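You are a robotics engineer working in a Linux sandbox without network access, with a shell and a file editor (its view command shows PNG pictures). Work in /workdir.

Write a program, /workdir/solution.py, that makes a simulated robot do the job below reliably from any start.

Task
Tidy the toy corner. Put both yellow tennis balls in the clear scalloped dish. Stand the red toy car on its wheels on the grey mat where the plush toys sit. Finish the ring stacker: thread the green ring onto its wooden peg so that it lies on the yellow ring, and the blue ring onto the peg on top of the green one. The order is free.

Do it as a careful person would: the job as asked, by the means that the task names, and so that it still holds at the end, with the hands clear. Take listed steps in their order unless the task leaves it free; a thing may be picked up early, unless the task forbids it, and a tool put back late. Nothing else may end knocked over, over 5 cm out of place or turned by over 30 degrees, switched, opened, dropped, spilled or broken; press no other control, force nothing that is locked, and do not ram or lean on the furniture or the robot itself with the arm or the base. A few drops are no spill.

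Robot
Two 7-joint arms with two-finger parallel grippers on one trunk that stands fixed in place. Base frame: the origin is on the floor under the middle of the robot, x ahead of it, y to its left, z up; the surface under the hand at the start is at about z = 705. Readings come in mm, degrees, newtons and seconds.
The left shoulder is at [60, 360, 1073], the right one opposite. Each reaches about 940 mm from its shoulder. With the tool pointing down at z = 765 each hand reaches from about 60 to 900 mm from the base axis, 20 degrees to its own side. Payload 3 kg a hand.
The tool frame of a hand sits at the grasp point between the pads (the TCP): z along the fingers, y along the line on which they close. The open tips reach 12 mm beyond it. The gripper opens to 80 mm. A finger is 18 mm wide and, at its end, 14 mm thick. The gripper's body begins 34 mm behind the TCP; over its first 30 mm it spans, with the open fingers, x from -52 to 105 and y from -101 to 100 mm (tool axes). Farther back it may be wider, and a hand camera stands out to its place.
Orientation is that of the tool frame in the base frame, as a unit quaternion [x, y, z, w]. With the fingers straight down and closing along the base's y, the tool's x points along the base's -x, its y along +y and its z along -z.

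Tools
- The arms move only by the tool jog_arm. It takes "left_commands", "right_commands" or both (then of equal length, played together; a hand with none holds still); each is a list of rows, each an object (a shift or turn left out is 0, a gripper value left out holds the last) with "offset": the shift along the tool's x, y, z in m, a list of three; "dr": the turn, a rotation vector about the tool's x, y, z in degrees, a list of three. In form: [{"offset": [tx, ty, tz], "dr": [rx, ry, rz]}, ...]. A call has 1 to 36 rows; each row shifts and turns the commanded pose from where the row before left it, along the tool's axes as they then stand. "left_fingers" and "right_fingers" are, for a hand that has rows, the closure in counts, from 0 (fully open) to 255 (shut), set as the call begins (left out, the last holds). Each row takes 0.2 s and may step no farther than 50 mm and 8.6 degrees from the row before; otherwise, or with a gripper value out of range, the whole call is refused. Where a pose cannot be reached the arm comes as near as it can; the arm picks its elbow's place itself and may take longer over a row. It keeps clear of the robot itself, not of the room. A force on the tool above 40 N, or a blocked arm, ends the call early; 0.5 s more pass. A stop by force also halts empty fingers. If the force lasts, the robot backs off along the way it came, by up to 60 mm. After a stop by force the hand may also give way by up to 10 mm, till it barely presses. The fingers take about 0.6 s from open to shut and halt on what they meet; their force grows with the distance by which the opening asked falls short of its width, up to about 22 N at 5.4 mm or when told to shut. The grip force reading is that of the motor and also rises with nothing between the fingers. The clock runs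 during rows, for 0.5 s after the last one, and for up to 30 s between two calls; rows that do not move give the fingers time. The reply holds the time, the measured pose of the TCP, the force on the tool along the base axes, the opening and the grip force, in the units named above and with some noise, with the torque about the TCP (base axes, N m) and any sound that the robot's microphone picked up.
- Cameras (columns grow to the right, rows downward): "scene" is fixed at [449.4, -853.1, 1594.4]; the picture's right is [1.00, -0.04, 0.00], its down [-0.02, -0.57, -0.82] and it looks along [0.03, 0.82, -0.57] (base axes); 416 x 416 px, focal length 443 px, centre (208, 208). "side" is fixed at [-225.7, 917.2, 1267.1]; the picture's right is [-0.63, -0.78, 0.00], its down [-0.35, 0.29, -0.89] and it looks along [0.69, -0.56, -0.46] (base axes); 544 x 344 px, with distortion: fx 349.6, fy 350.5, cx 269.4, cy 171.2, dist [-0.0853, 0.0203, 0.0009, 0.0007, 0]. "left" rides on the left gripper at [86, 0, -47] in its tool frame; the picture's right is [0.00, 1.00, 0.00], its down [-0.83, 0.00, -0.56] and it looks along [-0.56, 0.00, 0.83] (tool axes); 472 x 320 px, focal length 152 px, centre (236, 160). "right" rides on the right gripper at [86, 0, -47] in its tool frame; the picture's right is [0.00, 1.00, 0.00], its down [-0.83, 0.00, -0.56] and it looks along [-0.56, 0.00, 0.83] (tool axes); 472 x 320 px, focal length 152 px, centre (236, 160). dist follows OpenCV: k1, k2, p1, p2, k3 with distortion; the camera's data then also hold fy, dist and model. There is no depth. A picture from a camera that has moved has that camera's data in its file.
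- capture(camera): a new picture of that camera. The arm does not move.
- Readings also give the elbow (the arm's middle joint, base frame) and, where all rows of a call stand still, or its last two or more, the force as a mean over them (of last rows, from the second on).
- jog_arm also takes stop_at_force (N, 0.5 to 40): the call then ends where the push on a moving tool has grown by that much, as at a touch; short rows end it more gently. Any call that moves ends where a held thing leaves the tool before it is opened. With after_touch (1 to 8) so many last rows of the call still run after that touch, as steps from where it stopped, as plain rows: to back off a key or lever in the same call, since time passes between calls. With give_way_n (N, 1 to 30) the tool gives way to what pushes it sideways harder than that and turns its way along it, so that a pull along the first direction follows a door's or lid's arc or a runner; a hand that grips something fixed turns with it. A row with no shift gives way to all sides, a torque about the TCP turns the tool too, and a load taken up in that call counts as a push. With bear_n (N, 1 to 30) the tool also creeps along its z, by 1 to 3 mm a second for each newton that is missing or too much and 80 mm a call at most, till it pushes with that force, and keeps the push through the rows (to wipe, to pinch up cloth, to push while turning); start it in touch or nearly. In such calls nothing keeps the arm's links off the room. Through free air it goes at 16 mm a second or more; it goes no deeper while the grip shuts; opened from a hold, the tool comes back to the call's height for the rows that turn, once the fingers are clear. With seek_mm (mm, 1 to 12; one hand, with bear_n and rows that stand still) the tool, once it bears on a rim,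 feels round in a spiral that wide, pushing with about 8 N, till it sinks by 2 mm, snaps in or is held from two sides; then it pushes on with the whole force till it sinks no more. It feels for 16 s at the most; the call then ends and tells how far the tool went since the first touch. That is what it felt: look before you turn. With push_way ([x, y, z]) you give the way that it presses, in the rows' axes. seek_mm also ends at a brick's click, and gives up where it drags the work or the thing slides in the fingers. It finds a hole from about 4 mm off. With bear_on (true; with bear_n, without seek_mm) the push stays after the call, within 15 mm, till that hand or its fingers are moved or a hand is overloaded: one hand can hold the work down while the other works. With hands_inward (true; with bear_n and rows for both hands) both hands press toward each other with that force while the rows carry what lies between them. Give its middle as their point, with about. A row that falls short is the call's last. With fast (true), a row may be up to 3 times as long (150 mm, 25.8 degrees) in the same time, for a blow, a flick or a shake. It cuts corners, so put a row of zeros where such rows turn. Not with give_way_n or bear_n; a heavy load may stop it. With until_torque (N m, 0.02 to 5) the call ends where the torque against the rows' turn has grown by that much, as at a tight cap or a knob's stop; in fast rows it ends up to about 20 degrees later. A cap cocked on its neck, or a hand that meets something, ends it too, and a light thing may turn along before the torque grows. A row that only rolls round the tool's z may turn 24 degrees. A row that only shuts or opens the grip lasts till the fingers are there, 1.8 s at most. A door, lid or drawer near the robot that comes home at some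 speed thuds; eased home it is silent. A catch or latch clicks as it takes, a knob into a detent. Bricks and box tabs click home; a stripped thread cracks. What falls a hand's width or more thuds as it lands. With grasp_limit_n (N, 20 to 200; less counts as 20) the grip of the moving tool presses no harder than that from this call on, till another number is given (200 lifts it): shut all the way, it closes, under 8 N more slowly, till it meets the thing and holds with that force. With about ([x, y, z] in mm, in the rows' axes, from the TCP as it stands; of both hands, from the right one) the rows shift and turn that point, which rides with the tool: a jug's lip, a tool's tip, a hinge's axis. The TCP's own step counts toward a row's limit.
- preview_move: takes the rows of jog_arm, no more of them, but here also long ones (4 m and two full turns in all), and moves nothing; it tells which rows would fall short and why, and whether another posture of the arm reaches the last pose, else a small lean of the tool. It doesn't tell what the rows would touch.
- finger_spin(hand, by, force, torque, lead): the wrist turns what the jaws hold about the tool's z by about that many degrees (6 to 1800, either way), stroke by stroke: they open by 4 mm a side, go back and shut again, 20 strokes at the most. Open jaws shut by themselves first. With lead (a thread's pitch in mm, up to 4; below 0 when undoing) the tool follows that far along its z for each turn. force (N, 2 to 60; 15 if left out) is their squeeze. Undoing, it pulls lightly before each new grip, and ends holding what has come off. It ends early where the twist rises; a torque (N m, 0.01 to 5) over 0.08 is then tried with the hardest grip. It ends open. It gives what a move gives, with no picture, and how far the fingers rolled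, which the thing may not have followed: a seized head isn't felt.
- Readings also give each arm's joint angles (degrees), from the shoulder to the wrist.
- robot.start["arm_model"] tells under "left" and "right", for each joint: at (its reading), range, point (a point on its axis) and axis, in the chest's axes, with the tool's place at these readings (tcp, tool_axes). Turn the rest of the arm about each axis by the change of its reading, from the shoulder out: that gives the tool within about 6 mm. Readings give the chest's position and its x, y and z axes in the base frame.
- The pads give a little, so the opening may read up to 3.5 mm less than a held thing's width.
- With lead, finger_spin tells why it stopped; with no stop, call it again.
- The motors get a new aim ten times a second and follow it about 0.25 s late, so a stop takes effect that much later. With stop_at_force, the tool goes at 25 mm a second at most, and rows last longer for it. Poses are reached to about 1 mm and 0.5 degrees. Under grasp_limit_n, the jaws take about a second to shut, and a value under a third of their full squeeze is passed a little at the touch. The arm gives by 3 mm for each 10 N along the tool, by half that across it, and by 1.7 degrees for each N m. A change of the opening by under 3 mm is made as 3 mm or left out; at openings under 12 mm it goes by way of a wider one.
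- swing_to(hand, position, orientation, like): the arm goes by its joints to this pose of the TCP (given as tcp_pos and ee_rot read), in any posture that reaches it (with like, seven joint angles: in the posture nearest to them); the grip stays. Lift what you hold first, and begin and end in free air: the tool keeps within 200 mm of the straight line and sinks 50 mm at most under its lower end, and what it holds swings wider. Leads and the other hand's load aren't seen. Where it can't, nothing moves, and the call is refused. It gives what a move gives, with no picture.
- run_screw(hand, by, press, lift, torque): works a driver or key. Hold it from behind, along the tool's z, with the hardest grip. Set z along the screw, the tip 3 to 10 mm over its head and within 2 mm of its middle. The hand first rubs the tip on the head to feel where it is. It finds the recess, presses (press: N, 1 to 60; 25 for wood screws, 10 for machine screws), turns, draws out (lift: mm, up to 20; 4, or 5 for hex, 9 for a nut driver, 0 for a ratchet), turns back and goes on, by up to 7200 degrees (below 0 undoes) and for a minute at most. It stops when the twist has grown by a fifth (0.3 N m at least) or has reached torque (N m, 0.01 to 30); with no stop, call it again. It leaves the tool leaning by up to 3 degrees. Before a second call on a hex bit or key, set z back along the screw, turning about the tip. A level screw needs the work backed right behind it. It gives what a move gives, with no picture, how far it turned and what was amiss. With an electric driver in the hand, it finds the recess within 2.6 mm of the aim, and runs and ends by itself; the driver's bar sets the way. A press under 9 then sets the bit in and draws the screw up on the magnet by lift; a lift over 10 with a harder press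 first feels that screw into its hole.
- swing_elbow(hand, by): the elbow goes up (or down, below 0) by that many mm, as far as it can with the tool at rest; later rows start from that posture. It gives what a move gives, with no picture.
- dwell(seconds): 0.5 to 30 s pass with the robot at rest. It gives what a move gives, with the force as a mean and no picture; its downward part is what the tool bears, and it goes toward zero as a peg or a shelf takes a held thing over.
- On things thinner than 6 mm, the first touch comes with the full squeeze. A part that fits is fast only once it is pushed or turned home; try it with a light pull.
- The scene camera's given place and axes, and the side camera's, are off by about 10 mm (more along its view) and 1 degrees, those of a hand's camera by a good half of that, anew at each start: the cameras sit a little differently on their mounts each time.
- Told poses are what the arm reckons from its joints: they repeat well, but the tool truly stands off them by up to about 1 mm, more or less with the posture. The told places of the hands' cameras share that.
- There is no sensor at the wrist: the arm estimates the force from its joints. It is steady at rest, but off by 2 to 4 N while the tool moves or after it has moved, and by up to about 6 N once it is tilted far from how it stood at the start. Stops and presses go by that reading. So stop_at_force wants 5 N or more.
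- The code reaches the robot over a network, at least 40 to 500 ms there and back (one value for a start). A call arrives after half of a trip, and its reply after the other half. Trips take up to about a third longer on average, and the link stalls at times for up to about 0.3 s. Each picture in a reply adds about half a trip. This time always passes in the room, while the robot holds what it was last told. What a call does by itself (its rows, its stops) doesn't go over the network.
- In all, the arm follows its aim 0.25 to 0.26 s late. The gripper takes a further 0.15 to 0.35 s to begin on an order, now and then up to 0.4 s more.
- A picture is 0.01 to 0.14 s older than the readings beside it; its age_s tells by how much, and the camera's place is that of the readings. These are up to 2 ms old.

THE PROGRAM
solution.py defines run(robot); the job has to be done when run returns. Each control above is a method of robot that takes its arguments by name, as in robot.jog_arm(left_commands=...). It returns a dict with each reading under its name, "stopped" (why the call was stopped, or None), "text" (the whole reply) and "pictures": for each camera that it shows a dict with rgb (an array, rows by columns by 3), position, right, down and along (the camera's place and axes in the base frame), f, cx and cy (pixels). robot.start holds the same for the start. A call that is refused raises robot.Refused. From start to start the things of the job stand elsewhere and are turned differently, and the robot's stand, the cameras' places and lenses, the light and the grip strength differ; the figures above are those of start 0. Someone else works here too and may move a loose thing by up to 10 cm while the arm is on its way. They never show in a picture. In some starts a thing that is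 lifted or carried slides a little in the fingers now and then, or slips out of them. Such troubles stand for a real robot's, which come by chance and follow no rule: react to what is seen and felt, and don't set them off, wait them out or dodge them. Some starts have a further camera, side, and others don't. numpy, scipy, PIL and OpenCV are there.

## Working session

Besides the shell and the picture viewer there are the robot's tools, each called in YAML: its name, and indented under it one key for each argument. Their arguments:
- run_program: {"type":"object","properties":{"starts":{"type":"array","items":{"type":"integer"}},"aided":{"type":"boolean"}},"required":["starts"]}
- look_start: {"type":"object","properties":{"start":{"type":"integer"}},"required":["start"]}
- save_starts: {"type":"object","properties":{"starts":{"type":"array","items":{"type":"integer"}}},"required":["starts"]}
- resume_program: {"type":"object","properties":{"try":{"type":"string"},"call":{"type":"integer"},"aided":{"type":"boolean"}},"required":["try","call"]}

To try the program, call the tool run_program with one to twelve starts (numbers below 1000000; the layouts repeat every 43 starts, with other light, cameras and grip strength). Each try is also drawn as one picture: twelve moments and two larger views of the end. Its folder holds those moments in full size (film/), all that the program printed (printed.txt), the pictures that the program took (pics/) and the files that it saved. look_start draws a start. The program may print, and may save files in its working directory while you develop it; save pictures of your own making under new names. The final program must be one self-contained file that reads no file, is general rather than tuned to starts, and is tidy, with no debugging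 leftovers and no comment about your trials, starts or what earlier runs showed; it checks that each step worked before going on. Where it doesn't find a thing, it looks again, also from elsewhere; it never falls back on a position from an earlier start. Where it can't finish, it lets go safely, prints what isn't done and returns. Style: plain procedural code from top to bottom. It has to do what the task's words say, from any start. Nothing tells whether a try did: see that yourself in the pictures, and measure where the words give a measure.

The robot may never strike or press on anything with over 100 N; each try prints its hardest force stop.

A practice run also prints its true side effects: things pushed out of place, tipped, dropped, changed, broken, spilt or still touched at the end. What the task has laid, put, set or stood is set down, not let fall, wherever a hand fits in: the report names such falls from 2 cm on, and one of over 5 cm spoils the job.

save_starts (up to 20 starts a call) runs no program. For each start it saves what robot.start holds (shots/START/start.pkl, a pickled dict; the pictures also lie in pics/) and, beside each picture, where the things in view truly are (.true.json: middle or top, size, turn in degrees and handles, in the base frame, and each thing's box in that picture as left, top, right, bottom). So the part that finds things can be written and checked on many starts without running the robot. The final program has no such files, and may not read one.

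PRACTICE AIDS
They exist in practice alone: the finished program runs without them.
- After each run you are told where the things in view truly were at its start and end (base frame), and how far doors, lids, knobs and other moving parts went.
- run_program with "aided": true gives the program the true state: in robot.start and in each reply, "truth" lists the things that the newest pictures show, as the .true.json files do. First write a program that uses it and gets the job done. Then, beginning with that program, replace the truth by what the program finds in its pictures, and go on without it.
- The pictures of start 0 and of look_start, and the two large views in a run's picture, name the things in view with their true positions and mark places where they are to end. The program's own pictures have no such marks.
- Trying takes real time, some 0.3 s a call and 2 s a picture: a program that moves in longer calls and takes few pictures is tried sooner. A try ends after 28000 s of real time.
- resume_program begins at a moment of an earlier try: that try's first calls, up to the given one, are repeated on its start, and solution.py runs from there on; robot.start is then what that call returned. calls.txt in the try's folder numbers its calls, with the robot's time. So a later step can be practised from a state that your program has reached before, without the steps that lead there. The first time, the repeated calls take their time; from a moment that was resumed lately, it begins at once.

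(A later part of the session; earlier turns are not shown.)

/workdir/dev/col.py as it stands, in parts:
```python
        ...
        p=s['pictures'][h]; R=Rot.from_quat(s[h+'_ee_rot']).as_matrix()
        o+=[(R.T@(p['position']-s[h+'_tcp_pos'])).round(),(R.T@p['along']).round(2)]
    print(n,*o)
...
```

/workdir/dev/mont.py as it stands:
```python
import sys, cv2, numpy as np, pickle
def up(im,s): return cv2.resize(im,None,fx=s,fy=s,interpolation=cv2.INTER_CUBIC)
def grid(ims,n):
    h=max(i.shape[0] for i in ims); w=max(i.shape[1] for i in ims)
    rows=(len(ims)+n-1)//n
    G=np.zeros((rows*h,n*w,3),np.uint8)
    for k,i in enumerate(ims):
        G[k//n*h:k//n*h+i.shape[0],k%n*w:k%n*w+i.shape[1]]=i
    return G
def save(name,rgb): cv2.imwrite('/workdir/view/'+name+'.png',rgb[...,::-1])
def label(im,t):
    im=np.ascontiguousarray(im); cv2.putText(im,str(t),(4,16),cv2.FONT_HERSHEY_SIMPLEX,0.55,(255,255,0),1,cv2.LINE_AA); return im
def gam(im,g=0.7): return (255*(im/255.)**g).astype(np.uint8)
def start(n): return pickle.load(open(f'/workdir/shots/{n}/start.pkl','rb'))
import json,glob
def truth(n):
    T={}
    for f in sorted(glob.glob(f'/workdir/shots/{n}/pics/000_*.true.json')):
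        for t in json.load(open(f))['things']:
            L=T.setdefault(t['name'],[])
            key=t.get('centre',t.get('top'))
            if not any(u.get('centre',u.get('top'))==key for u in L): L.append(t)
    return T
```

```bash
mkdir -p /workdir/dev/parts; cd /workdir/dev/parts; cat > 00_head.py <<'E'
"""Tidy the toy corner: car onto the mat, green and blue ring onto the peg, both balls into the dish.

Lengths are in mm and angles in degrees, in the base frame. A hand pose is given by a heading and a
lean: the camera side of the hand faces the heading, and the fingers lean that way from the vertical.
"""
import cv2
import numpy as np
from scipy import ndimage
from scipy.spatial.transform import Rotation

HANDS = ("left", "right")
UP = np.array([0.0, 0.0, 1.0])
TABLE = 705.0

BALL_RADIUS = 33.0
RING_RADIUS = {"green": 36.0, "blue": 30.0}
RING_THICKNESS = 18.0
RING_SEAT = {"green": TABLE + 79.0, "blue": TABLE + 97.0}
PEG_TOP = TABLE + 143.0
DISH_RIM, DISH_HEIGHT, DISH_FLAT, DISH_FLOOR = 110.0, 29.0, 62.0, 7.0
CAR_BODY = [(-59, 7), (-61, 14), (-60, 30), (-47, 34), (30, 34), (57, 30), (62, 15), (60, 7)]
CAR_CABIN = [(-47, 32), (-31, 59), (-27, 61), (9, 61), (13, 59), (31, 32)]
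CAR_MIDDLE, CAR_WIDTH, CAR_TRACK, CAR_AXLE, CAR_WHEEL = 31.0, 38.0, 62.0, 36.0, 16.0

# The furniture, measured from the free corner of the mat, which lies in the corner of the room.
TABLE_FRONT, TABLE_LEFT, BACK_WALL, LEFT_WALL, CURTAIN = -440.0, 400.0, 425.0, 510.0, (-55.0, 395.0)

KINDS = {"car": "car", "stacker": "stacker", "dish": "dish", "green": "green", "blue": "blue",
         "first ball": "ball", "second ball": "ball"}
TITLES = {"car": "the red car is not on the mat",
          "green": "the green ring is not on the peg",
          "blue": "the blue ring is not on the peg",
          "first ball": "a tennis ball is not in the dish",
          "second ball": "a tennis ball is not in the dish"}


# ---------------------------------------------------------------- geometry

def turn_z(angle):
    angle = np.radians(angle)
    c, s, o = np.cos(angle), np.sin(angle), np.zeros_like(angle)
    return np.stack([np.stack([c, -s, o], -1), np.stack([s, c, o], -1), np.stack([o, o, o + 1], -1)], -2)


def turn_by(vector):
    return Rotation.from_rotvec(vector).as_matrix()


def hand_rotation(heading, lean):
    lean = np.radians(lean)
    c, s, o = np.cos(lean), np.sin(lean), np.zeros_like(lean)
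    return turn_z(heading) @ np.stack([np.stack([c, o, s], -1), np.stack([o, o - 1, o], -1),
                                       np.stack([s, o, -c], -1)], -2)


def heading_of(vector):
    return np.degrees(np.arctan2(vector[..., 1], vector[..., 0]))


def wrap(angle):
    return (angle + 180.0) % 360.0 - 180.0


def apart(a, b):
    return np.hypot(a[..., 0] - b[..., 0], a[..., 1] - b[..., 1])


def circle(count):
    angles = np.arange(count) * 2 * np.pi / count
    return np.column_stack([np.cos(angles), np.sin(angles)])


def grid(*axes):
    return np.stack(np.meshgrid(*axes, indexing="ij"), -1).astype(float)


def lathe(profile, count=48):
    return np.array([(r * c, r * s, z) for r, z in profile for c, s in circle(count)])


def extrude(profile, low, high):
    return np.array([(x, y, z - CAR_MIDDLE) for x, z in profile for y in (low, high)], float)


def ring_points(radius, height=0.0):
    half = RING_THICKNESS / 2
    angles = np.radians(np.linspace(-90, 90, 9))
    return lathe(zip(radius - half + half * np.cos(angles), height + half * np.sin(angles)))


def build_shapes():
    """Each shape is a list of convex coloured parts, and a list of plain parts that may hide them."""
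    angles = np.radians(np.linspace(-90, 90, 21))
    wheels = [extrude(circle(14) * CAR_WHEEL + (x, CAR_WHEEL), y * CAR_WIDTH / 2, y * CAR_TRACK / 2)
              for x in (-CAR_AXLE, CAR_AXLE) for y in (-1, 1)]
    return {"ball": ([lathe(BALL_RADIUS * np.column_stack([np.cos(angles), np.sin(angles)]), 40)], []),
            "green": ([ring_points(RING_RADIUS["green"])], []),
            "blue": ([ring_points(RING_RADIUS["blue"])], []),
            "stacker": ([ring_points(54, -18), ring_points(48, 0), ring_points(42, 18)],
                        [lathe([(11, 27), (11, 102)], 10)]),
            "car": ([extrude(part, -CAR_WIDTH / 2, CAR_WIDTH / 2) for part in (CAR_BODY, CAR_CABIN)], wheels)}


SHAPES = build_shapes()
MIDDLE_HEIGHT = {"ball": BALL_RADIUS, "green": RING_THICKNESS / 2, "blue": RING_THICKNESS / 2,
                 "stacker": 43.0, "car": CAR_MIDDLE, "dish": DISH_HEIGHT}


E
cat > 10_vision.py <<'E'
# ---------------------------------------------------------------- pictures

def camera_pose(world, view):
    """The told pose of the camera, corrected by the mounting error estimated so far."""
    error = world["mounts"][view["camera"]]
    return view["told_pos"] + view["told_rot"] @ error[:3], view["told_rot"] @ turn_by(error[3:])


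def project(world, view, points):
    origin, rot = camera_pose(world, view)
    local = (points - origin) @ rot
    return local[..., :2] / np.maximum(local[..., 2:], 5.0) * view["f"] + view["centre"]


def back_project(world, view, pixels, height):
    origin, rot = camera_pose(world, view)
    rays = np.concatenate([(pixels - view["centre"]) / view["f"], np.ones_like(pixels[..., :1])], -1) @ rot.T
    return origin + rays * (origin[2] - height) / np.maximum(-rays[..., 2:], 1e-3)


def sample(image, pixels, outside=0.0):
    flat = pixels.reshape(-1, 2)
    values = ndimage.map_coordinates(image.astype(np.float32, copy=False), [flat[:, 1], flat[:, 0]],
                                     order=1, cval=outside)
    return values.reshape(pixels.shape[:-1])


def on_table(world, points, margin=0.0):
    """Whether the points lie over the table or the mat; before the mat is found, roughly in reach."""
    x, y = points[..., 0], points[..., 1]
    if world["corner"] is None:
        return (x > 300) & (x < 1050) & (np.abs(y) < 700)
    x, y = x - world["corner"][0], y - world["corner"][1]
    left = np.where(x > 0, TABLE_LEFT + 60, TABLE_LEFT)
    return (x > TABLE_FRONT + margin) & (x < BACK_WALL - margin) & (y < left - margin) & (points[..., 1] > -1100)


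def paint(mask, pixels):
    cv2.fillConvexPoly(mask, cv2.convexHull(np.clip(pixels, -4000, 4000).round().astype(np.int32)), 1)


def hand_mask(world, view, side):
    """The pixels that the camera's own fingers and palm cover."""
    pos, rot = hand_pose(world, side)
    half = world["reading"][side + "_width"] / 2
    mask = np.zeros(view["rgb"].shape[:2], np.uint8)
    parts = [grid((-24, 24), (-105, 105), (-31, -70)).reshape(-1, 3)]
    for sign in (-1, 1):
        tip = grid((-11, 11), (sign * (half - 1.5), sign * (half + 17)), (14, -9)).reshape(-1, 3)
        root = grid((-13, 13), (sign * (half - 1.5), sign * (half + 30)), (-25, -40)).reshape(-1, 3)
        parts.append(np.vstack([tip, root]))
    for part in parts:
        paint(mask, project(world, view, pos + part @ rot.T))
    return mask > 0


def make_view(world, camera, picture):
    """Sort a picture's pixels by their colour relative to the wood of the table."""
    rgb = np.asarray(picture["rgb"], np.float32)
    f, centre = float(picture["f"]), np.array([picture["cx"], picture["cy"]]) - 0.5
    if picture.get("dist") is not None:
        lens = np.array([[f, 0, centre[0]], [0, picture.get("fy", f), centre[1]], [0, 0, 1]])
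        pinhole = np.array([[f, 0, centre[0]], [0, f, centre[1]], [0, 0, 1]])
        rgb = cv2.undistort(rgb, lens, np.array(picture["dist"], float), None, pinhole)
    axes = np.column_stack([picture["right"], picture["down"], picture["along"]])
    view = {"camera": camera, "rgb": rgb, "f": f, "centre": centre,
            "told_pos": np.array(picture["position"], float), "told_rot": Rotation.from_matrix(axes).as_matrix()}
    view["hidden"] = hand_mask(world, view, camera) if camera in HANDS else np.zeros(rgb.shape[:2], bool)
    view["pixels"] = grid(np.arange(rgb.shape[0]), np.arange(rgb.shape[1]))[..., ::-1]
    log = np.log(cv2.GaussianBlur(rgb, (0, 0), 0.7) + 4)
    red, blue = log[..., 0] - log[..., 1], log[..., 2] - log[..., 1]
    wood = on_table(world, back_project(world, view, view["pixels"], TABLE)) & ~view["hidden"]
    wood &= (red > -0.08) & (red < 0.32) & (blue > -0.8) & (blue < -0.24)
    if camera not in world["wood"] or wood.sum() > world["wood"][camera][0]:
        tint = (np.median(red[wood]), np.median(blue[wood])) if wood.sum() > 500 else (0.12, -0.46)
        world["wood"][camera] = (wood.sum(), *tint)
    _, wood_red, wood_blue = world["wood"][camera]
    red, blue = red - wood_red, blue - wood_blue
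    r, g, b = np.moveaxis(rgb / np.exp([wood_red, 0, wood_blue]).astype(np.float32), -1, 0)
    scarlet = (red > 0.5) & (blue > -0.5)
    view.update(red=red, blue=blue, light=log[..., 1])
    view["masks"] = {"ball": (blue < -0.6) & (red < -0.06) & (red > -0.42),
                     "green": (red < -0.4) & (blue < 0.08) & (blue > -0.95),
                     "blue": (red < -0.3) & (blue > 0.55),
                     "car": scarlet,
                     "stacker": scarlet | ((blue < -0.42) & (red > -0.06))}
    view["yellow"] = (blue < -0.42) & (red > -0.06) & (red < 0.7)
    view["strength"] = {"ball": g - b, "green": g - r, "blue": b - r, "car": r - g, "stacker": r - b}
    return view


# ---------------------------------------------------------------- finding things

def rest_height(world, kind, points):
    """The height of a thing's middle where it lies on the table or in the dish."""
    height = np.full(np.shape(points)[:-1], TABLE + MIDDLE_HEIGHT[kind])
    dish = world["things"].get("dish")
    if dish is not None and kind not in ("dish", "stacker"):
        height = height + DISH_FLOOR * (apart(points, dish["pos"]) < DISH_RIM - 15)
    return height


def match_scores(world, view, kind, places, rot):
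    """For each place: the share of the shape's picture that has its colour, less the share around it."""
    points = np.vstack(SHAPES[kind][0])
    points = points[::max(1, len(points) // 110) | 1] @ rot.T
    pixels = project(world, view, places[:, None] + points)
    rim = np.take_along_axis(pixels, (pixels @ circle(20).T).argmax(1)[..., None], 1)
    rim = np.concatenate([rim, (rim + np.roll(rim, 1, 1)) / 2], 1)
    middle = (rim.max(1, keepdims=True) + rim.min(1, keepdims=True)) / 2
    shares = []
    for scales in ((0.55, 0.7, 0.85), (1.2, 1.35)):
        probes = np.concatenate([middle + scale * (rim - middle) for scale in scales], 1)
        seen = 1 - sample(view["hidden"], probes, 1.0)
        shares.append((sample(view["masks"][kind], probes) * seen).sum(1) / np.maximum(seen.sum(1), 0.55 * seen.shape[1]))
    return shares[0] - 0.7 * shares[1]


def outline(world, view, kind, pos, rot):
    """Points of the shape's outline as the camera should see it, with their pixels and outward normals."""
    coloured, plain = SHAPES[kind]
    hulls = []
    for part in coloured + plain:
        points = pos + part @ rot.T
        pixels = project(world, view, points)
        order = cv2.convexHull(pixels.astype(np.float32), returnPoints=False)[:, 0]
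        points, pixels = points[order], pixels[order]
        edges = np.roll(pixels, -1, 0) - pixels
        lengths = np.linalg.norm(edges, axis=1) + 1e-9
        normals = np.column_stack([edges[:, 1], -edges[:, 0]]) / lengths[:, None]
        normals *= np.sign(np.sum(normals * (pixels - pixels.mean(0))))
        hulls.append((points, pixels, lengths, normals))
    found = []
    for index, (points, pixels, lengths, normals) in enumerate(hulls[:len(coloured)]):
        ends = np.cumsum(lengths)
        along = np.linspace(0, ends[-1], int(np.clip(ends[-1] / 1.5, 30, 120)), endpoint=False)
        edge = np.searchsorted(ends, along, side="right")
        share = (1 - (ends[edge] - along) / lengths[edge])[:, None]
        after = (edge + 1) % len(points)
        spots = pixels[edge] + share * (pixels[after] - pixels[edge])
        free = np.ones(len(spots), bool)
        for other, (_, corners, _, sides) in enumerate(hulls):
            if other != index:
                free &= ((spots + 1.5 * normals[edge]) @ sides.T - np.sum(corners * sides, 1)).max(1) > 0.5
        found.append(np.hstack([points[edge] + share * (points[after] - points[edge]), spots, normals[edge]])[free])
    found = np.vstack(found)
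    return found[:, :3], found[:, 3:5], found[:, 5:]


def edge_offsets(view, kind, pixels, normals, reach):
    """How far along each normal the colour's edge lies, whether there is one, and whether it can be seen."""
    steps = np.arange(-reach - 1.5, reach + 1.6, 0.5)
    profile = sample(view["strength"][kind], pixels[:, None] + steps[:, None] * normals[:, None])
    fall = -ndimage.gaussian_filter1d(profile, 1.4, axis=1, order=1, mode="nearest")
    peak = (fall * np.exp(-0.5 * (steps / (1.5 * reach)) ** 2))[:, 3:-3].argmax(1) + 3
    before, at, after = (fall[np.arange(len(fall)), peak + k] for k in (-1, 0, 1))
    offsets = steps[peak] + 0.5 * np.clip((before - after) / np.minimum(2 * (before - 2 * at + after), -1e-6), -1, 1)
    inner, outer = (pixels + (offsets + k)[:, None] * normals for k in (-2.0, 3.0))
    seen = (sample(view["hidden"], pixels - 2 * normals, 1.0) < 0.5) & (sample(view["hidden"], pixels + 3 * normals, 1.0) < 0.5)
    mask = view["masks"][kind]
    return offsets, seen & (at > 0.5) & (sample(mask, inner) > 0.5) & (sample(mask, outer) < 0.5), seen


def fit_outline(world, view, kind, pos, rot, slack=(60.0, 60.0, 5.0), axes=()):
    """Shift the shape, and turn it about the given axes, till its outline lies on the picture's edges."""
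    origin, camera = camera_pose(world, view)
    first, turned, blur = pos, np.zeros(len(axes)), 0.0
    prior = np.diag(1 / np.square([*slack, *[0.35] * len(axes), 0.25]))
    for reach in (7.0, 5.0, 4.0, 3.0, 2.0, 2.0):
        points, pixels, normals = outline(world, view, kind, pos, rot)
        if len(points) < 12:
            return None
        offsets, good, seen = edge_offsets(view, kind, pixels, normals, reach)
        if good.sum() < 12:
            return None
        local = (points - origin) @ camera
        slope = np.column_stack([normals, -np.sum(normals * local[:, :2], 1) / local[:, 2]])
        slope = view["f"] / local[:, 2:] * slope @ camera.T
        jacobian = np.column_stack([slope, *[np.sum(slope * np.cross(axis, points - pos), 1) for axis in axes],
                                    np.ones(len(points))])
        miss, step = offsets - blur, np.zeros(len(prior))
        for _ in range(4):
            weights = good / (1 + ((miss - jacobian @ step) / (0.3 * reach)) ** 2) * 40 / max(good.sum(), 40)
            normal = jacobian.T @ (weights[:, None] * jacobian) + prior
            step = np.linalg.solve(normal, jacobian.T @ (weights * miss) - prior @ np.r_[pos - first, turned, blur])
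        pos, turned, blur = pos + step[:3], turned + step[3:-1], blur + step[-1]
        for axis, angle in zip(axes, step[3:-1]):
            rot = turn_by(angle * axis) @ rot
    distance = np.linalg.norm(pos - origin)
    close = good & (np.abs(miss - jacobian @ step) < 0.7 + 0.8 * view["f"] / distance)
    normal[:3, :3] += np.eye(3) / 60.0 ** 2 - prior[:3, :3]
    return {"pos": pos, "rot": rot, "spread": np.linalg.inv(normal)[:3, :3], "distance": distance,
            "quality": close.sum() / max(seen.sum(), 0.55 * len(seen))}


def resting_turns(kind):
    """The ways in which a thing may stand on the table."""
    return turn_z(np.arange(0.0, 360.0, 20.0)) if kind == "car" else np.eye(3)[None]


def find_shapes(world, view, kind):
    """All places in the picture where the colour and the outline agree with the shape, best first."""
    mask = view["yellow"] if kind == "stacker" else view["masks"][kind]
    mask = ndimage.binary_opening(mask & ~view["hidden"])
    height = TABLE + MIDDLE_HEIGHT[kind]
    places = back_project(world, view, view["pixels"][mask], height + 18 * (kind == "stacker"))
    cell = 12.0 if kind == "car" else 8.0
    places = np.unique(np.round(places[on_table(world, places, -30)] / cell), axis=0) * cell
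    places = places[::1 + len(places) // 900]
    places[:, 2] = rest_height(world, kind, places)
    if kind in RING_SEAT and "stacker" in world["things"]:
        seats = grid((-4, 0, 4), (-4, 0, 4), list(RING_SEAT.values())).reshape(-1, 3)
        places = np.vstack([places, seats + world["things"]["stacker"]["pos"] * (1, 1, 0)])
    if not len(places):
        return []
    turns = resting_turns(kind)
    scores = np.array([match_scores(world, view, kind, places, rot) for rot in turns])
    fits = []
    for _ in range(4):
        best = scores.max(0).argmax()
        if scores[:, best].max() < 0.45:
            break
        around = np.linalg.norm(places - places[best], axis=1) < 45
        tries = []
        for turn in np.argsort(-scores[:, around].max(1))[:6]:
            place = places[around][scores[turn, around].argmax()]
            fit = fit_outline(world, view, kind, place, turns[turn], axes=[UP] if kind == "car" else [])
            if fit is not None:
                fit["match"] = match_scores(world, view, kind, fit["pos"][None], fit["rot"])[0]
                fit["rest"] = place[2] if place[2] > height + 20 else float(rest_height(world, kind, fit["pos"]))
                tries.append(fit)
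        fit = max(tries, key=lambda fit: fit["quality"] + fit["match"], default=None)
        if fit is not None and all(np.linalg.norm(fit["pos"] - other["pos"]) > 40 for other in fits):
            fits.append(fit)
        scores[:, around] = 0
    return sorted(fits, key=lambda fit: -fit["quality"] - fit["match"])


def find_dish(world, view):
    """The glass shows as fine bright lines: look for a ring of them, then fit a circle to its rim."""
    bright = np.log(cv2.GaussianBlur(view["rgb"] @ np.float32([0.2, 0.35, 0.45]), (0, 0), 0.6) + 4)
    lines = np.minimum(cv2.morphologyEx(bright, cv2.MORPH_TOPHAT, np.ones((5, 5), np.uint8)), 0.16)
    plain = (np.abs(view["red"]) < 0.25) & (view["blue"] > -0.25) & (view["blue"] < 0.6) & ~view["hidden"]
    plain = ndimage.binary_erosion(plain, iterations=3)
    height, cell = TABLE + DISH_HEIGHT, 3.0
    plane = grid(np.arange(150, 1250, cell), np.arange(-900, 1000, cell), [height])[:, :, 0]
    pixels = project(world, view, plane)
    seen = (sample(plain, pixels) * on_table(world, plane, -60)).astype(np.float32)
    flat = sample(lines, pixels) * seen
    radius = np.linalg.norm(grid(np.arange(-47, 48), np.arange(-47, 48)), axis=-1) * cell
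    means = []
    for low, high in ((DISH_RIM - 22, DISH_RIM + 4), (DISH_RIM + 8, DISH_RIM + 30)):
        kernel = ((radius > low) & (radius < high)).astype(np.float32)
        means.append(cv2.filter2D(flat, -1, kernel) / np.maximum(cv2.filter2D(seen, -1, kernel), 0.5 * kernel.sum()))
    score = (means[0] - means[1]) * on_table(world, plane, 60)
    pos = plane[np.unravel_index(score.argmax(), score.shape)]
    rays = np.column_stack([circle(120), np.zeros(120)])
    radii = np.arange(DISH_RIM - 16, DISH_RIM + 16.1, 1.0)
    for _ in range(4):
        pixels = project(world, view, pos + rays[:, None] * radii[:, None])
        profile = ndimage.uniform_filter(sample(lines, pixels), (3, 2), mode=("wrap", "nearest"))
        beyond = sample(lines, project(world, view, pos + rays[:, None] * (radii[:, None] + 9)))
        profile -= ndimage.uniform_filter(beyond, (3, 5), mode=("wrap", "nearest"))
        seen = sample(plain, pixels).mean(1) > 0.8
        good = seen & (profile.max(1) > 0.03)
        if good.sum() < 30:
            return []
        miss, step = radii[profile.argmax(1)] - DISH_RIM, np.zeros(2)
        for _ in range(5):
            weights = good / (1 + ((miss - rays[:, :2] @ step) / 3) ** 2)
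            step = np.linalg.solve(rays[:, :2].T @ (weights[:, None] * rays[:, :2]), rays[:, :2].T @ (weights * miss))
        pos = pos + np.r_[step, 0]
    close = good & (np.abs(miss - rays[:, :2] @ step) < 5)
    return [{"pos": pos, "rot": np.eye(3), "spread": np.diag([9.0, 9.0, 400.0]), "rest": height,
             "distance": np.linalg.norm(pos - camera_pose(world, view)[0]),
             "quality": close.sum() / max(seen.sum(), 75), "match": score.max() / 0.03}]


def find_mat(world, view):
    """The free corner of the mat, where two edges between wood and something darker and greyer meet."""
    cell, span = 4.0, 80
    plane = grid(np.arange(350, 1300, cell), np.arange(-500, 1200, cell), [TABLE])[:, :, 0]
    pixels = project(world, view, plane)
    red, blue, light = (cv2.blur(sample(view[key], pixels), (3, 3)) for key in ("red", "blue", "light"))
    seen = cv2.blur(sample(view["hidden"], pixels, 1.0), (3, 3)) < 0.01
    wood = seen & (np.abs(red) < 0.15) & (np.abs(blue) < 0.2)
    runs = []
    for axis in (0, 1):
        redder, bluer, lighter = (np.roll(layer, -3, axis) - np.roll(layer, 3, axis) for layer in (red, blue, light))
        edge = np.roll(wood, 3, axis) & np.roll(seen, -3, axis) & (np.abs(redder) < 0.12)
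        edge &= (bluer > 0.05) & (bluer < 0.3) & (lighter < -0.25) & (lighter > -1.0)
        runs.append(ndimage.uniform_filter1d(edge.astype(np.float32), span, 1 - axis, mode="constant", origin=-span // 2))
    score = cv2.GaussianBlur(np.sqrt(np.maximum(runs[0] * runs[1], 0)), (0, 0), 1.5)
    corner = plane[np.unravel_index(score.argmax(), score.shape)]
    return corner, float(score.max())


E
cd ..; cat > lib.py <<'E'
import glob
src=''.join(open(f).read() for f in sorted(glob.glob('/workdir/dev/parts/*.py')))
exec(compile(src,'solution','exec'))
E
cat > parts/15_tmp.py <<'E'
def hand_pose(world, side):
    reading = world["reading"]
    return np.array(reading[side + "_tcp_pos"], float), Rotation.from_quat(reading[side + "_ee_rot"]).as_matrix()
E
cat > t_start.py <<'E'
from lib import *
from mont import start,truth,pickle
import time,sys
NM={'ball':'tennis ball','green':'green stacking ring','blue':'blue stacking ring','car':'toy car','stacker':'ring stacker','dish':'clear scalloped dish'}
rec={}; t0=time.time()
for n in range(20):
    s=start(n); T=truth(n); corner=np.array(T['grey top'][0]['top'])-[203,224,0]
    w=dict(mounts={c:np.zeros(6) for c in s['pictures']},corner=None,wood={},things={},reading=s)
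    line=[]
    for c,p in s['pictures'].items():
        w['corner']=None; v=make_view(w,c,p); m,sc=find_mat(w,v); line.append('%s %s %.2f'%(c,(m-corner)[:2].astype(int),sc))
        w['corner']=corner
        for k in NM:
            for f in (find_dish(w,v) if k=='dish' else find_shapes(w,v,k)):
                t=min(T[NM[k]],key=lambda t:apart(f['pos'],np.array(t['centre']))); e=apart(f['pos'],np.array(t['centre']))
                ye=abs(wrap(heading_of(f['rot'][:,0])-t['yaw'])) if k=='car' else 0
                rec.setdefault((k,c in HANDS,bool(e<(40 if c in HANDS else 90))),[]).append((f['quality'],f['match'],e,ye,f['distance'],n))
    print(n,line)
print(time.time()-t0)
for k in sorted(rec):
    a=np.array(rec[k]); print(k,len(a),*[np.percentile(a[:,i],[5,25,50,75,100]).round(2 if i<2 else 0) for i in range(4)])
    if not k[2]: print('      worst',a[np.argsort(-a[:,0]-a[:,1])[:3]].round(2).tolist())
E
python3 t_start.py
```

```text
0 ['scene [ -8 -11] 0.67', 'right [8 1] 0.50', 'left [8 9] 0.85', 'side [-20  13] 0.73']
1 ['scene [12 48] 0.78', 'right [-4 -8] 0.82', 'left [0 0] 0.80', 'side [ 8 -8] 0.66']
2 ['scene [  4 -22] 0.79', 'right [-8 -6] 0.43', 'left [ 4 -2] 0.69', 'side [-8 26] 0.62']
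3 ['scene [ -4 -19] 0.85', 'right [ 0 -7] 0.70', 'left [ 0 -3] 0.84', 'side [-24 -23] 0.68']
4 ['scene [-14  -1] 0.66', 'right [10  7] 0.51', 'left [ 2 -1] 0.67', 'side [-34 -41] 0.55']
5 ['scene [  8 -14] 0.79', 'right [ 4 10] 0.50', 'left [-8  6] 0.77', 'side [  0 -46] 0.46']
6 ['scene [12  9] 0.62', 'right [-8 -3] 0.55', 'left [8 1] 0.66', 'side [16 57] 0.55']
7 ['scene [14 -4] 0.82', 'right [-6  0] 0.66', 'left [2 4] 0.79', 'side [-2 28] 0.45']
8 ['scene [-12 -38] 0.77', 'right [-12  -2] 0.68', 'left [-12  14] 0.44', 'side [  0 -34] 0.75']
9 ['scene [ -6 -24] 0.42', 'right [-10   4] 0.63', 'left [-6  4] 0.82', 'side [  2 -24] 0.81']
10 ['scene [-6 27] 0.67', 'right [6 7] 0.54', 'left [ 6 11] 0.68', 'side [-10  -1] 0.48']
11 ['scene [14 24] 0.79', 'right [-2  4] 0.54', 'left [-6  4] 0.81', 'side [ -2 -16] 0.54']
12 ['scene [  8 -26] 0.70', 'right [-8 14] 0.48', 'left [320  -2] 0.13', 'side [  4 -34] 0.33']
13 ['scene [8 1] 0.66', 'right [12  9] 0.48', 'left [ 8 -7] 0.64', 'side [12  1] 0.54']
14 ['scene [-48  24] 0.69', 'right [0 4] 0.09', 'left [0 8] 0.81', 'side [8 8] 0.14']
15 ['scene [22 -4] 0.80', 'right [ -2 -84] 0.38', 'left [-2  0] 0.83', 'side [ -6 -24] 0.57']
16 ['scene [-22  -4] 0.57', 'right [-2  0] 0.62', 'left [ 2 12] 0.40', 'side [-22   8] 0.22']
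17 ['scene [42  0] 0.24', 'right [-2  8] 0.68', 'left [-10   0] 0.71', 'side [6 0] 0.67']
18 ['scene [20 -1] 0.82', 'right [ 8 11] 0.47', 'left [-8 -1] 0.81', 'side [12 15] 0.79']
19 ['scene [ 0 25] 0.47', 'right [-8  5] 0.39', 'left [-4  1] 0.49', 'side [-24  45] 0.16']
32.65081024169922
('ball', False, True) 77 [0.51 0.76 0.82 0.89 0.98] [0.63 0.84 0.88 0.93 0.99] [ 9. 15. 26. 41. 72.] [0. 0. 0. 0. 0.]
('ball', True, True) 46 [0.64 0.81 0.87 0.89 0.95] [0.74 0.84 0.88 0.92 0.96] [ 1.  5.  6. 11. 18.] [0. 0. 0. 0. 0.]
('blue', False, False) 35 [0.17 0.28 0.35 0.41 0.6 ] [0.45 0.49 0.52 0.58 0.74] [197. 270. 396. 483. 559.] [0. 0. 0. 0. 0.]
      worst [[0.57, 0.74, 396.46, 0.0, 1588.95, 16.0], [0.6, 0.6, 522.88, 0.0, 1682.7, 0.0], [0.43, 0.6, 531.27, 0.0, 961.8, 7.0]]
('blue', False, True) 40 [0.87 0.92 1.   1.   1.  ] [0.85 0.96 0.99 1.   1.  ] [ 5. 11. 16. 23. 46.] [0. 0. 0. 0. 0.]
('blue', True, False) 47 [0.26 0.31 0.36 0.41 0.61] [0.41 0.47 0.51 0.54 0.71] [228. 309. 441. 521. 673.] [0. 0. 0. 0. 0.]
      worst [[0.61, 0.66, 537.22, 0.0, 984.17, 7.0], [0.54, 0.71, 407.16, 0.0, 966.22, 2.0], [0.6, 0.63, 528.89, 0.0, 827.79, 18.0]]
('blue', True, True) 37 [0.55 0.63 0.95 1.   1.  ] [0.77 0.88 0.94 0.99 1.  ] [ 1.  5.  8. 13. 26.] [0. 0. 0. 0. 0.]
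('car', False, False) 84 [0.24 0.37 0.53 0.61 0.8 ] [0.57 0.73 0.86 0.93 0.98] [193. 307. 445. 620. 862.] [ 12.  59. 102. 140. 177.]
      worst [[0.8, 0.96, 589.69, 12.26, 1324.63, 0.0], [0.78, 0.95, 215.45, 105.78, 992.22, 16.0], [0.75, 0.96, 267.22, 111.01, 1092.82, 15.0]]
('car', False, True) 37 [0.72 0.88 0.94 0.97 1.  ] [0.56 0.77 0.87 0.95 1.  ] [ 7. 13. 18. 26. 64.] [  0.   1.   1.   2. 180.]
('car', True, False) 95 [0.33 0.44 0.6  0.67 0.83] [0.77 0.87 0.94 0.97 1.  ] [298. 399. 467. 533. 802.] [ 26.  52.  92. 131. 179.]
      worst [[0.83, 0.99, 490.56, 42.67, 1072.71, 10.0], [0.81, 0.97, 372.62, 142.97, 775.26, 19.0], [0.82, 0.94, 454.76, 63.65, 875.8, 6.0]]
('car', True, True) 16 [0.73 0.82 0.88 0.92 0.98] [0.57 0.66 0.85 0.95 0.99] [ 2.  5.  9. 11. 19.] [ 0.  1.  1.  4. 11.]
('dish', False, False) 1 [0.42 0.42 0.42 0.42 0.42] [1.09 1.09 1.09 1.09 1.09] [256. 256. 256. 256. 256.] [0. 0. 0. 0. 0.]
      worst [[0.42, 1.09, 255.57, 0.0, 1378.3, 17.0]]
('dish', False, True) 39 [0.45 0.56 0.62 0.69 0.83] [0.92 1.16 1.3  1.53 2.03] [ 6. 16. 21. 31. 56.] [0. 0. 0. 0. 0.]
('dish', True, False) 1 [0.24 0.24 0.24 0.24 0.24] [1.05 1.05 1.05 1.05 1.05] [538. 538. 538. 538. 538.] [0. 0. 0. 0. 0.]
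      worst [[0.24, 1.05, 537.84, 0.0, 794.51, 13.0]]
('dish', True, True) 34 [0.58 0.69 0.8  0.83 0.9 ] [0.91 1.23 1.36 1.47 1.95] [ 3.  5.  8. 11. 12.] [0. 0. 0. 0. 0.]
('green', False, False) 8 [0.18 0.28 0.29 0.31 0.41] [0.44 0.46 0.48 0.53 0.59] [331. 414. 565. 595. 609.] [0. 0. 0. 0. 0.]
      worst [[0.41, 0.49, 557.98, 0.0, 1255.42, 8.0], [0.29, 0.59, 327.88, 0.0, 703.82, 4.0], [0.33, 0.53, 336.2, 0.0, 704.17, 13.0]]
('green', False, True) 40 [0.79 0.93 0.98 1.   1.  ] [0.86 0.96 1.   1.   1.  ] [ 5. 13. 19. 23. 50.] [0. 0. 0. 0. 0.]
('green', True, False) 30 [0.24 0.29 0.32 0.34 0.38] [0.41 0.48 0.51 0.52 0.74] [385. 511. 618. 697. 975.] [0. 0. 0. 0. 0.]
      worst [[0.32, 0.74, 536.9, 0.0, 635.22, 17.0], [0.34, 0.67, 975.39, 0.0, 1210.95, 15.0], [0.34, 0.55, 841.86, 0.0, 726.01, 5.0]]
('green', True, True) 22 [0.48 0.66 0.84 1.   1.  ] [0.64 0.88 0.95 1.   1.  ] [ 2.  5.  7.  8. 22.] [0. 0. 0. 0. 0.]
('stacker', False, False) 8 [0.24 0.33 0.35 0.39 0.59] [0.47 0.61 0.67 0.79 0.79] [694. 718. 780. 826. 904.] [0. 0. 0. 0. 0.]
      worst [[0.59, 0.79, 714.12, 0.0, 1490.06, 12.0], [0.42, 0.78, 755.11, 0.0, 1684.72, 6.0], [0.34, 0.79, 827.59, 0.0, 1673.29, 2.0]]
('stacker', False, True) 40 [0.6  0.68 0.83 0.9  0.98] [0.72 0.86 0.91 0.95 0.99] [ 7. 11. 15. 27. 40.] [0. 0. 0. 0. 0.]
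('stacker', True, False) 44 [0.15 0.21 0.25 0.32 0.59] [0.31 0.39 0.63 0.71 0.93] [ 342.  519.  673.  777. 1069.] [0. 0. 0. 0. 0.]
      worst [[0.59, 0.82, 714.71, 0.0, 1035.87, 10.0], [0.46, 0.93, 401.37, 0.0, 846.83, 14.0], [0.45, 0.79, 829.85, 0.0, 996.89, 15.0]]
('stacker', True, True) 39 [0.61 0.69 0.79 0.85 0.97] [0.7  0.83 0.87 0.93 0.97] [ 3.  5.  8. 12. 22.] [0. 0. 0. 0. 0.]
```

```bash
cd /workdir; ls; ls dev dev/parts; cat dev/parts/00_head.py
```

```text
dev
pics
runs
shots
solution.py
start0
view
dev:
col.py
geo.py
geo2.py
kin.py
lib.py
mont.py
parts
probe1_body.py
probe2_body.py
t_start.py

dev/parts:
00_head.py
10_vision.py
15_tmp.py
"""Tidy the toy corner: car onto the mat, green and blue ring onto the peg, both balls into the dish.

Lengths are in mm and angles in degrees, in the base frame. A hand pose is given by a heading and a
lean: the camera side of the hand faces the heading, and the fingers lean that way from the vertical.
"""
import cv2
import numpy as np
from scipy import ndimage
from scipy.spatial.transform import Rotation

HANDS = ("left", "right")
UP = np.array([0.0, 0.0, 1.0])
TABLE = 705.0

BALL_RADIUS = 33.0
RING_RADIUS = {"green": 36.0, "blue": 30.0}
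RING_THICKNESS = 18.0
RING_SEAT = {"green": TABLE + 79.0, "blue": TABLE + 97.0}
PEG_TOP = TABLE + 143.0
DISH_RIM, DISH_HEIGHT, DISH_FLAT, DISH_FLOOR = 110.0, 29.0, 62.0, 7.0
CAR_BODY = [(-59, 7), (-61, 14), (-60, 30), (-47, 34), (30, 34), (57, 30), (62, 15), (60, 7)]
CAR_CABIN = [(-47, 32), (-31, 59), (-27, 61), (9, 61), (13, 59), (31, 32)]
CAR_MIDDLE, CAR_WIDTH, CAR_TRACK, CAR_AXLE, CAR_WHEEL = 31.0, 38.0, 62.0, 36.0, 16.0

# The furniture, measured from the free corner of the mat, which lies in the corner of the room.
TABLE_FRONT, TABLE_LEFT, BACK_WALL, LEFT_WALL, CURTAIN = -440.0, 400.0, 425.0, 510.0, (-55.0, 395.0)

KINDS = {"car": "car", "stacker": "stacker", "dish": "dish", "green": "green", "blue": "blue",
         "first ball": "ball", "second ball": "ball"}
TITLES = {"car": "the red car is not on the mat",
          "green": "the green ring is not on the peg",
          "blue": "the blue ring is not on the peg",
          "first ball": "a tennis ball is not in the dish",
          "second ball": "a tennis ball is not in the dish"}


# ---------------------------------------------------------------- geometry

def turn_z(angle):
    angle = np.radians(angle)
    c, s, o = np.cos(angle), np.sin(angle), np.zeros_like(angle)
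    return np.stack([np.stack([c, -s, o], -1), np.stack([s, c, o], -1), np.stack([o, o, o + 1], -1)], -2)


def turn_by(vector):
    return Rotation.from_rotvec(vector).as_matrix()


def hand_rotation(heading, lean):
    lean = np.radians(lean)
    c, s, o = np.cos(lean), np.sin(lean), np.zeros_like(lean)
    return turn_z(heading) @ np.stack([np.stack([c, o, s], -1), np.stack([o, o - 1, o], -1),
                                       np.stack([s, o, -c], -1)], -2)


def heading_of(vector):
    return np.degrees(np.arctan2(vector[..., 1], vector[..., 0]))


def wrap(angle):
    return (angle + 180.0) % 360.0 - 180.0


def apart(a, b):
    return np.hypot(a[..., 0] - b[..., 0], a[..., 1] - b[..., 1])


def circle(count):
    angles = np.arange(count) * 2 * np.pi / count
    return np.column_stack([np.cos(angles), np.sin(angles)])


def grid(*axes):
    return np.stack(np.meshgrid(*axes, indexing="ij"), -1).astype(float)


def lathe(profile, count=48):
    return np.array([(r * c, r * s, z) for r, z in profile for c, s in circle(count)])


def extrude(profile, low, high):
    return np.array([(x, y, z - CAR_MIDDLE) for x, z in profile for y in (low, high)], float)


def ring_points(radius, height=0.0):
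    half = RING_THICKNESS / 2
    angles = np.radians(np.linspace(-90, 90, 9))
    return lathe(zip(radius - half + half * np.cos(angles), height + half * np.sin(angles)))


def build_shapes():
    """Each shape is a list of convex coloured parts, and a list of plain parts that may hide them."""
    angles = np.radians(np.linspace(-90, 90, 21))
    wheels = [extrude(circle(14) * CAR_WHEEL + (x, CAR_WHEEL), y * CAR_WIDTH / 2, y * CAR_TRACK / 2)
              for x in (-CAR_AXLE, CAR_AXLE) for y in (-1, 1)]
    return {"ball": ([lathe(BALL_RADIUS * np.column_stack([np.cos(angles), np.sin(angles)]), 40)], []),
            "green": ([ring_points(RING_RADIUS["green"])], []),
            "blue": ([ring_points(RING_RADIUS["blue"])], []),
            "stacker": ([ring_points(54, -18), ring_points(48, 0), ring_points(42, 18)],
                        [lathe([(11, 27), (11, 102)], 10)]),
            "car": ([extrude(part, -CAR_WIDTH / 2, CAR_WIDTH / 2) for part in (CAR_BODY, CAR_CABIN)], wheels)}


SHAPES = build_shapes()
MIDDLE_HEIGHT = {"ball": BALL_RADIUS, "green": RING_THICKNESS / 2, "blue": RING_THICKNESS / 2,
                 "stacker": 43.0, "car": CAR_MIDDLE, "dish": DISH_HEIGHT}
```

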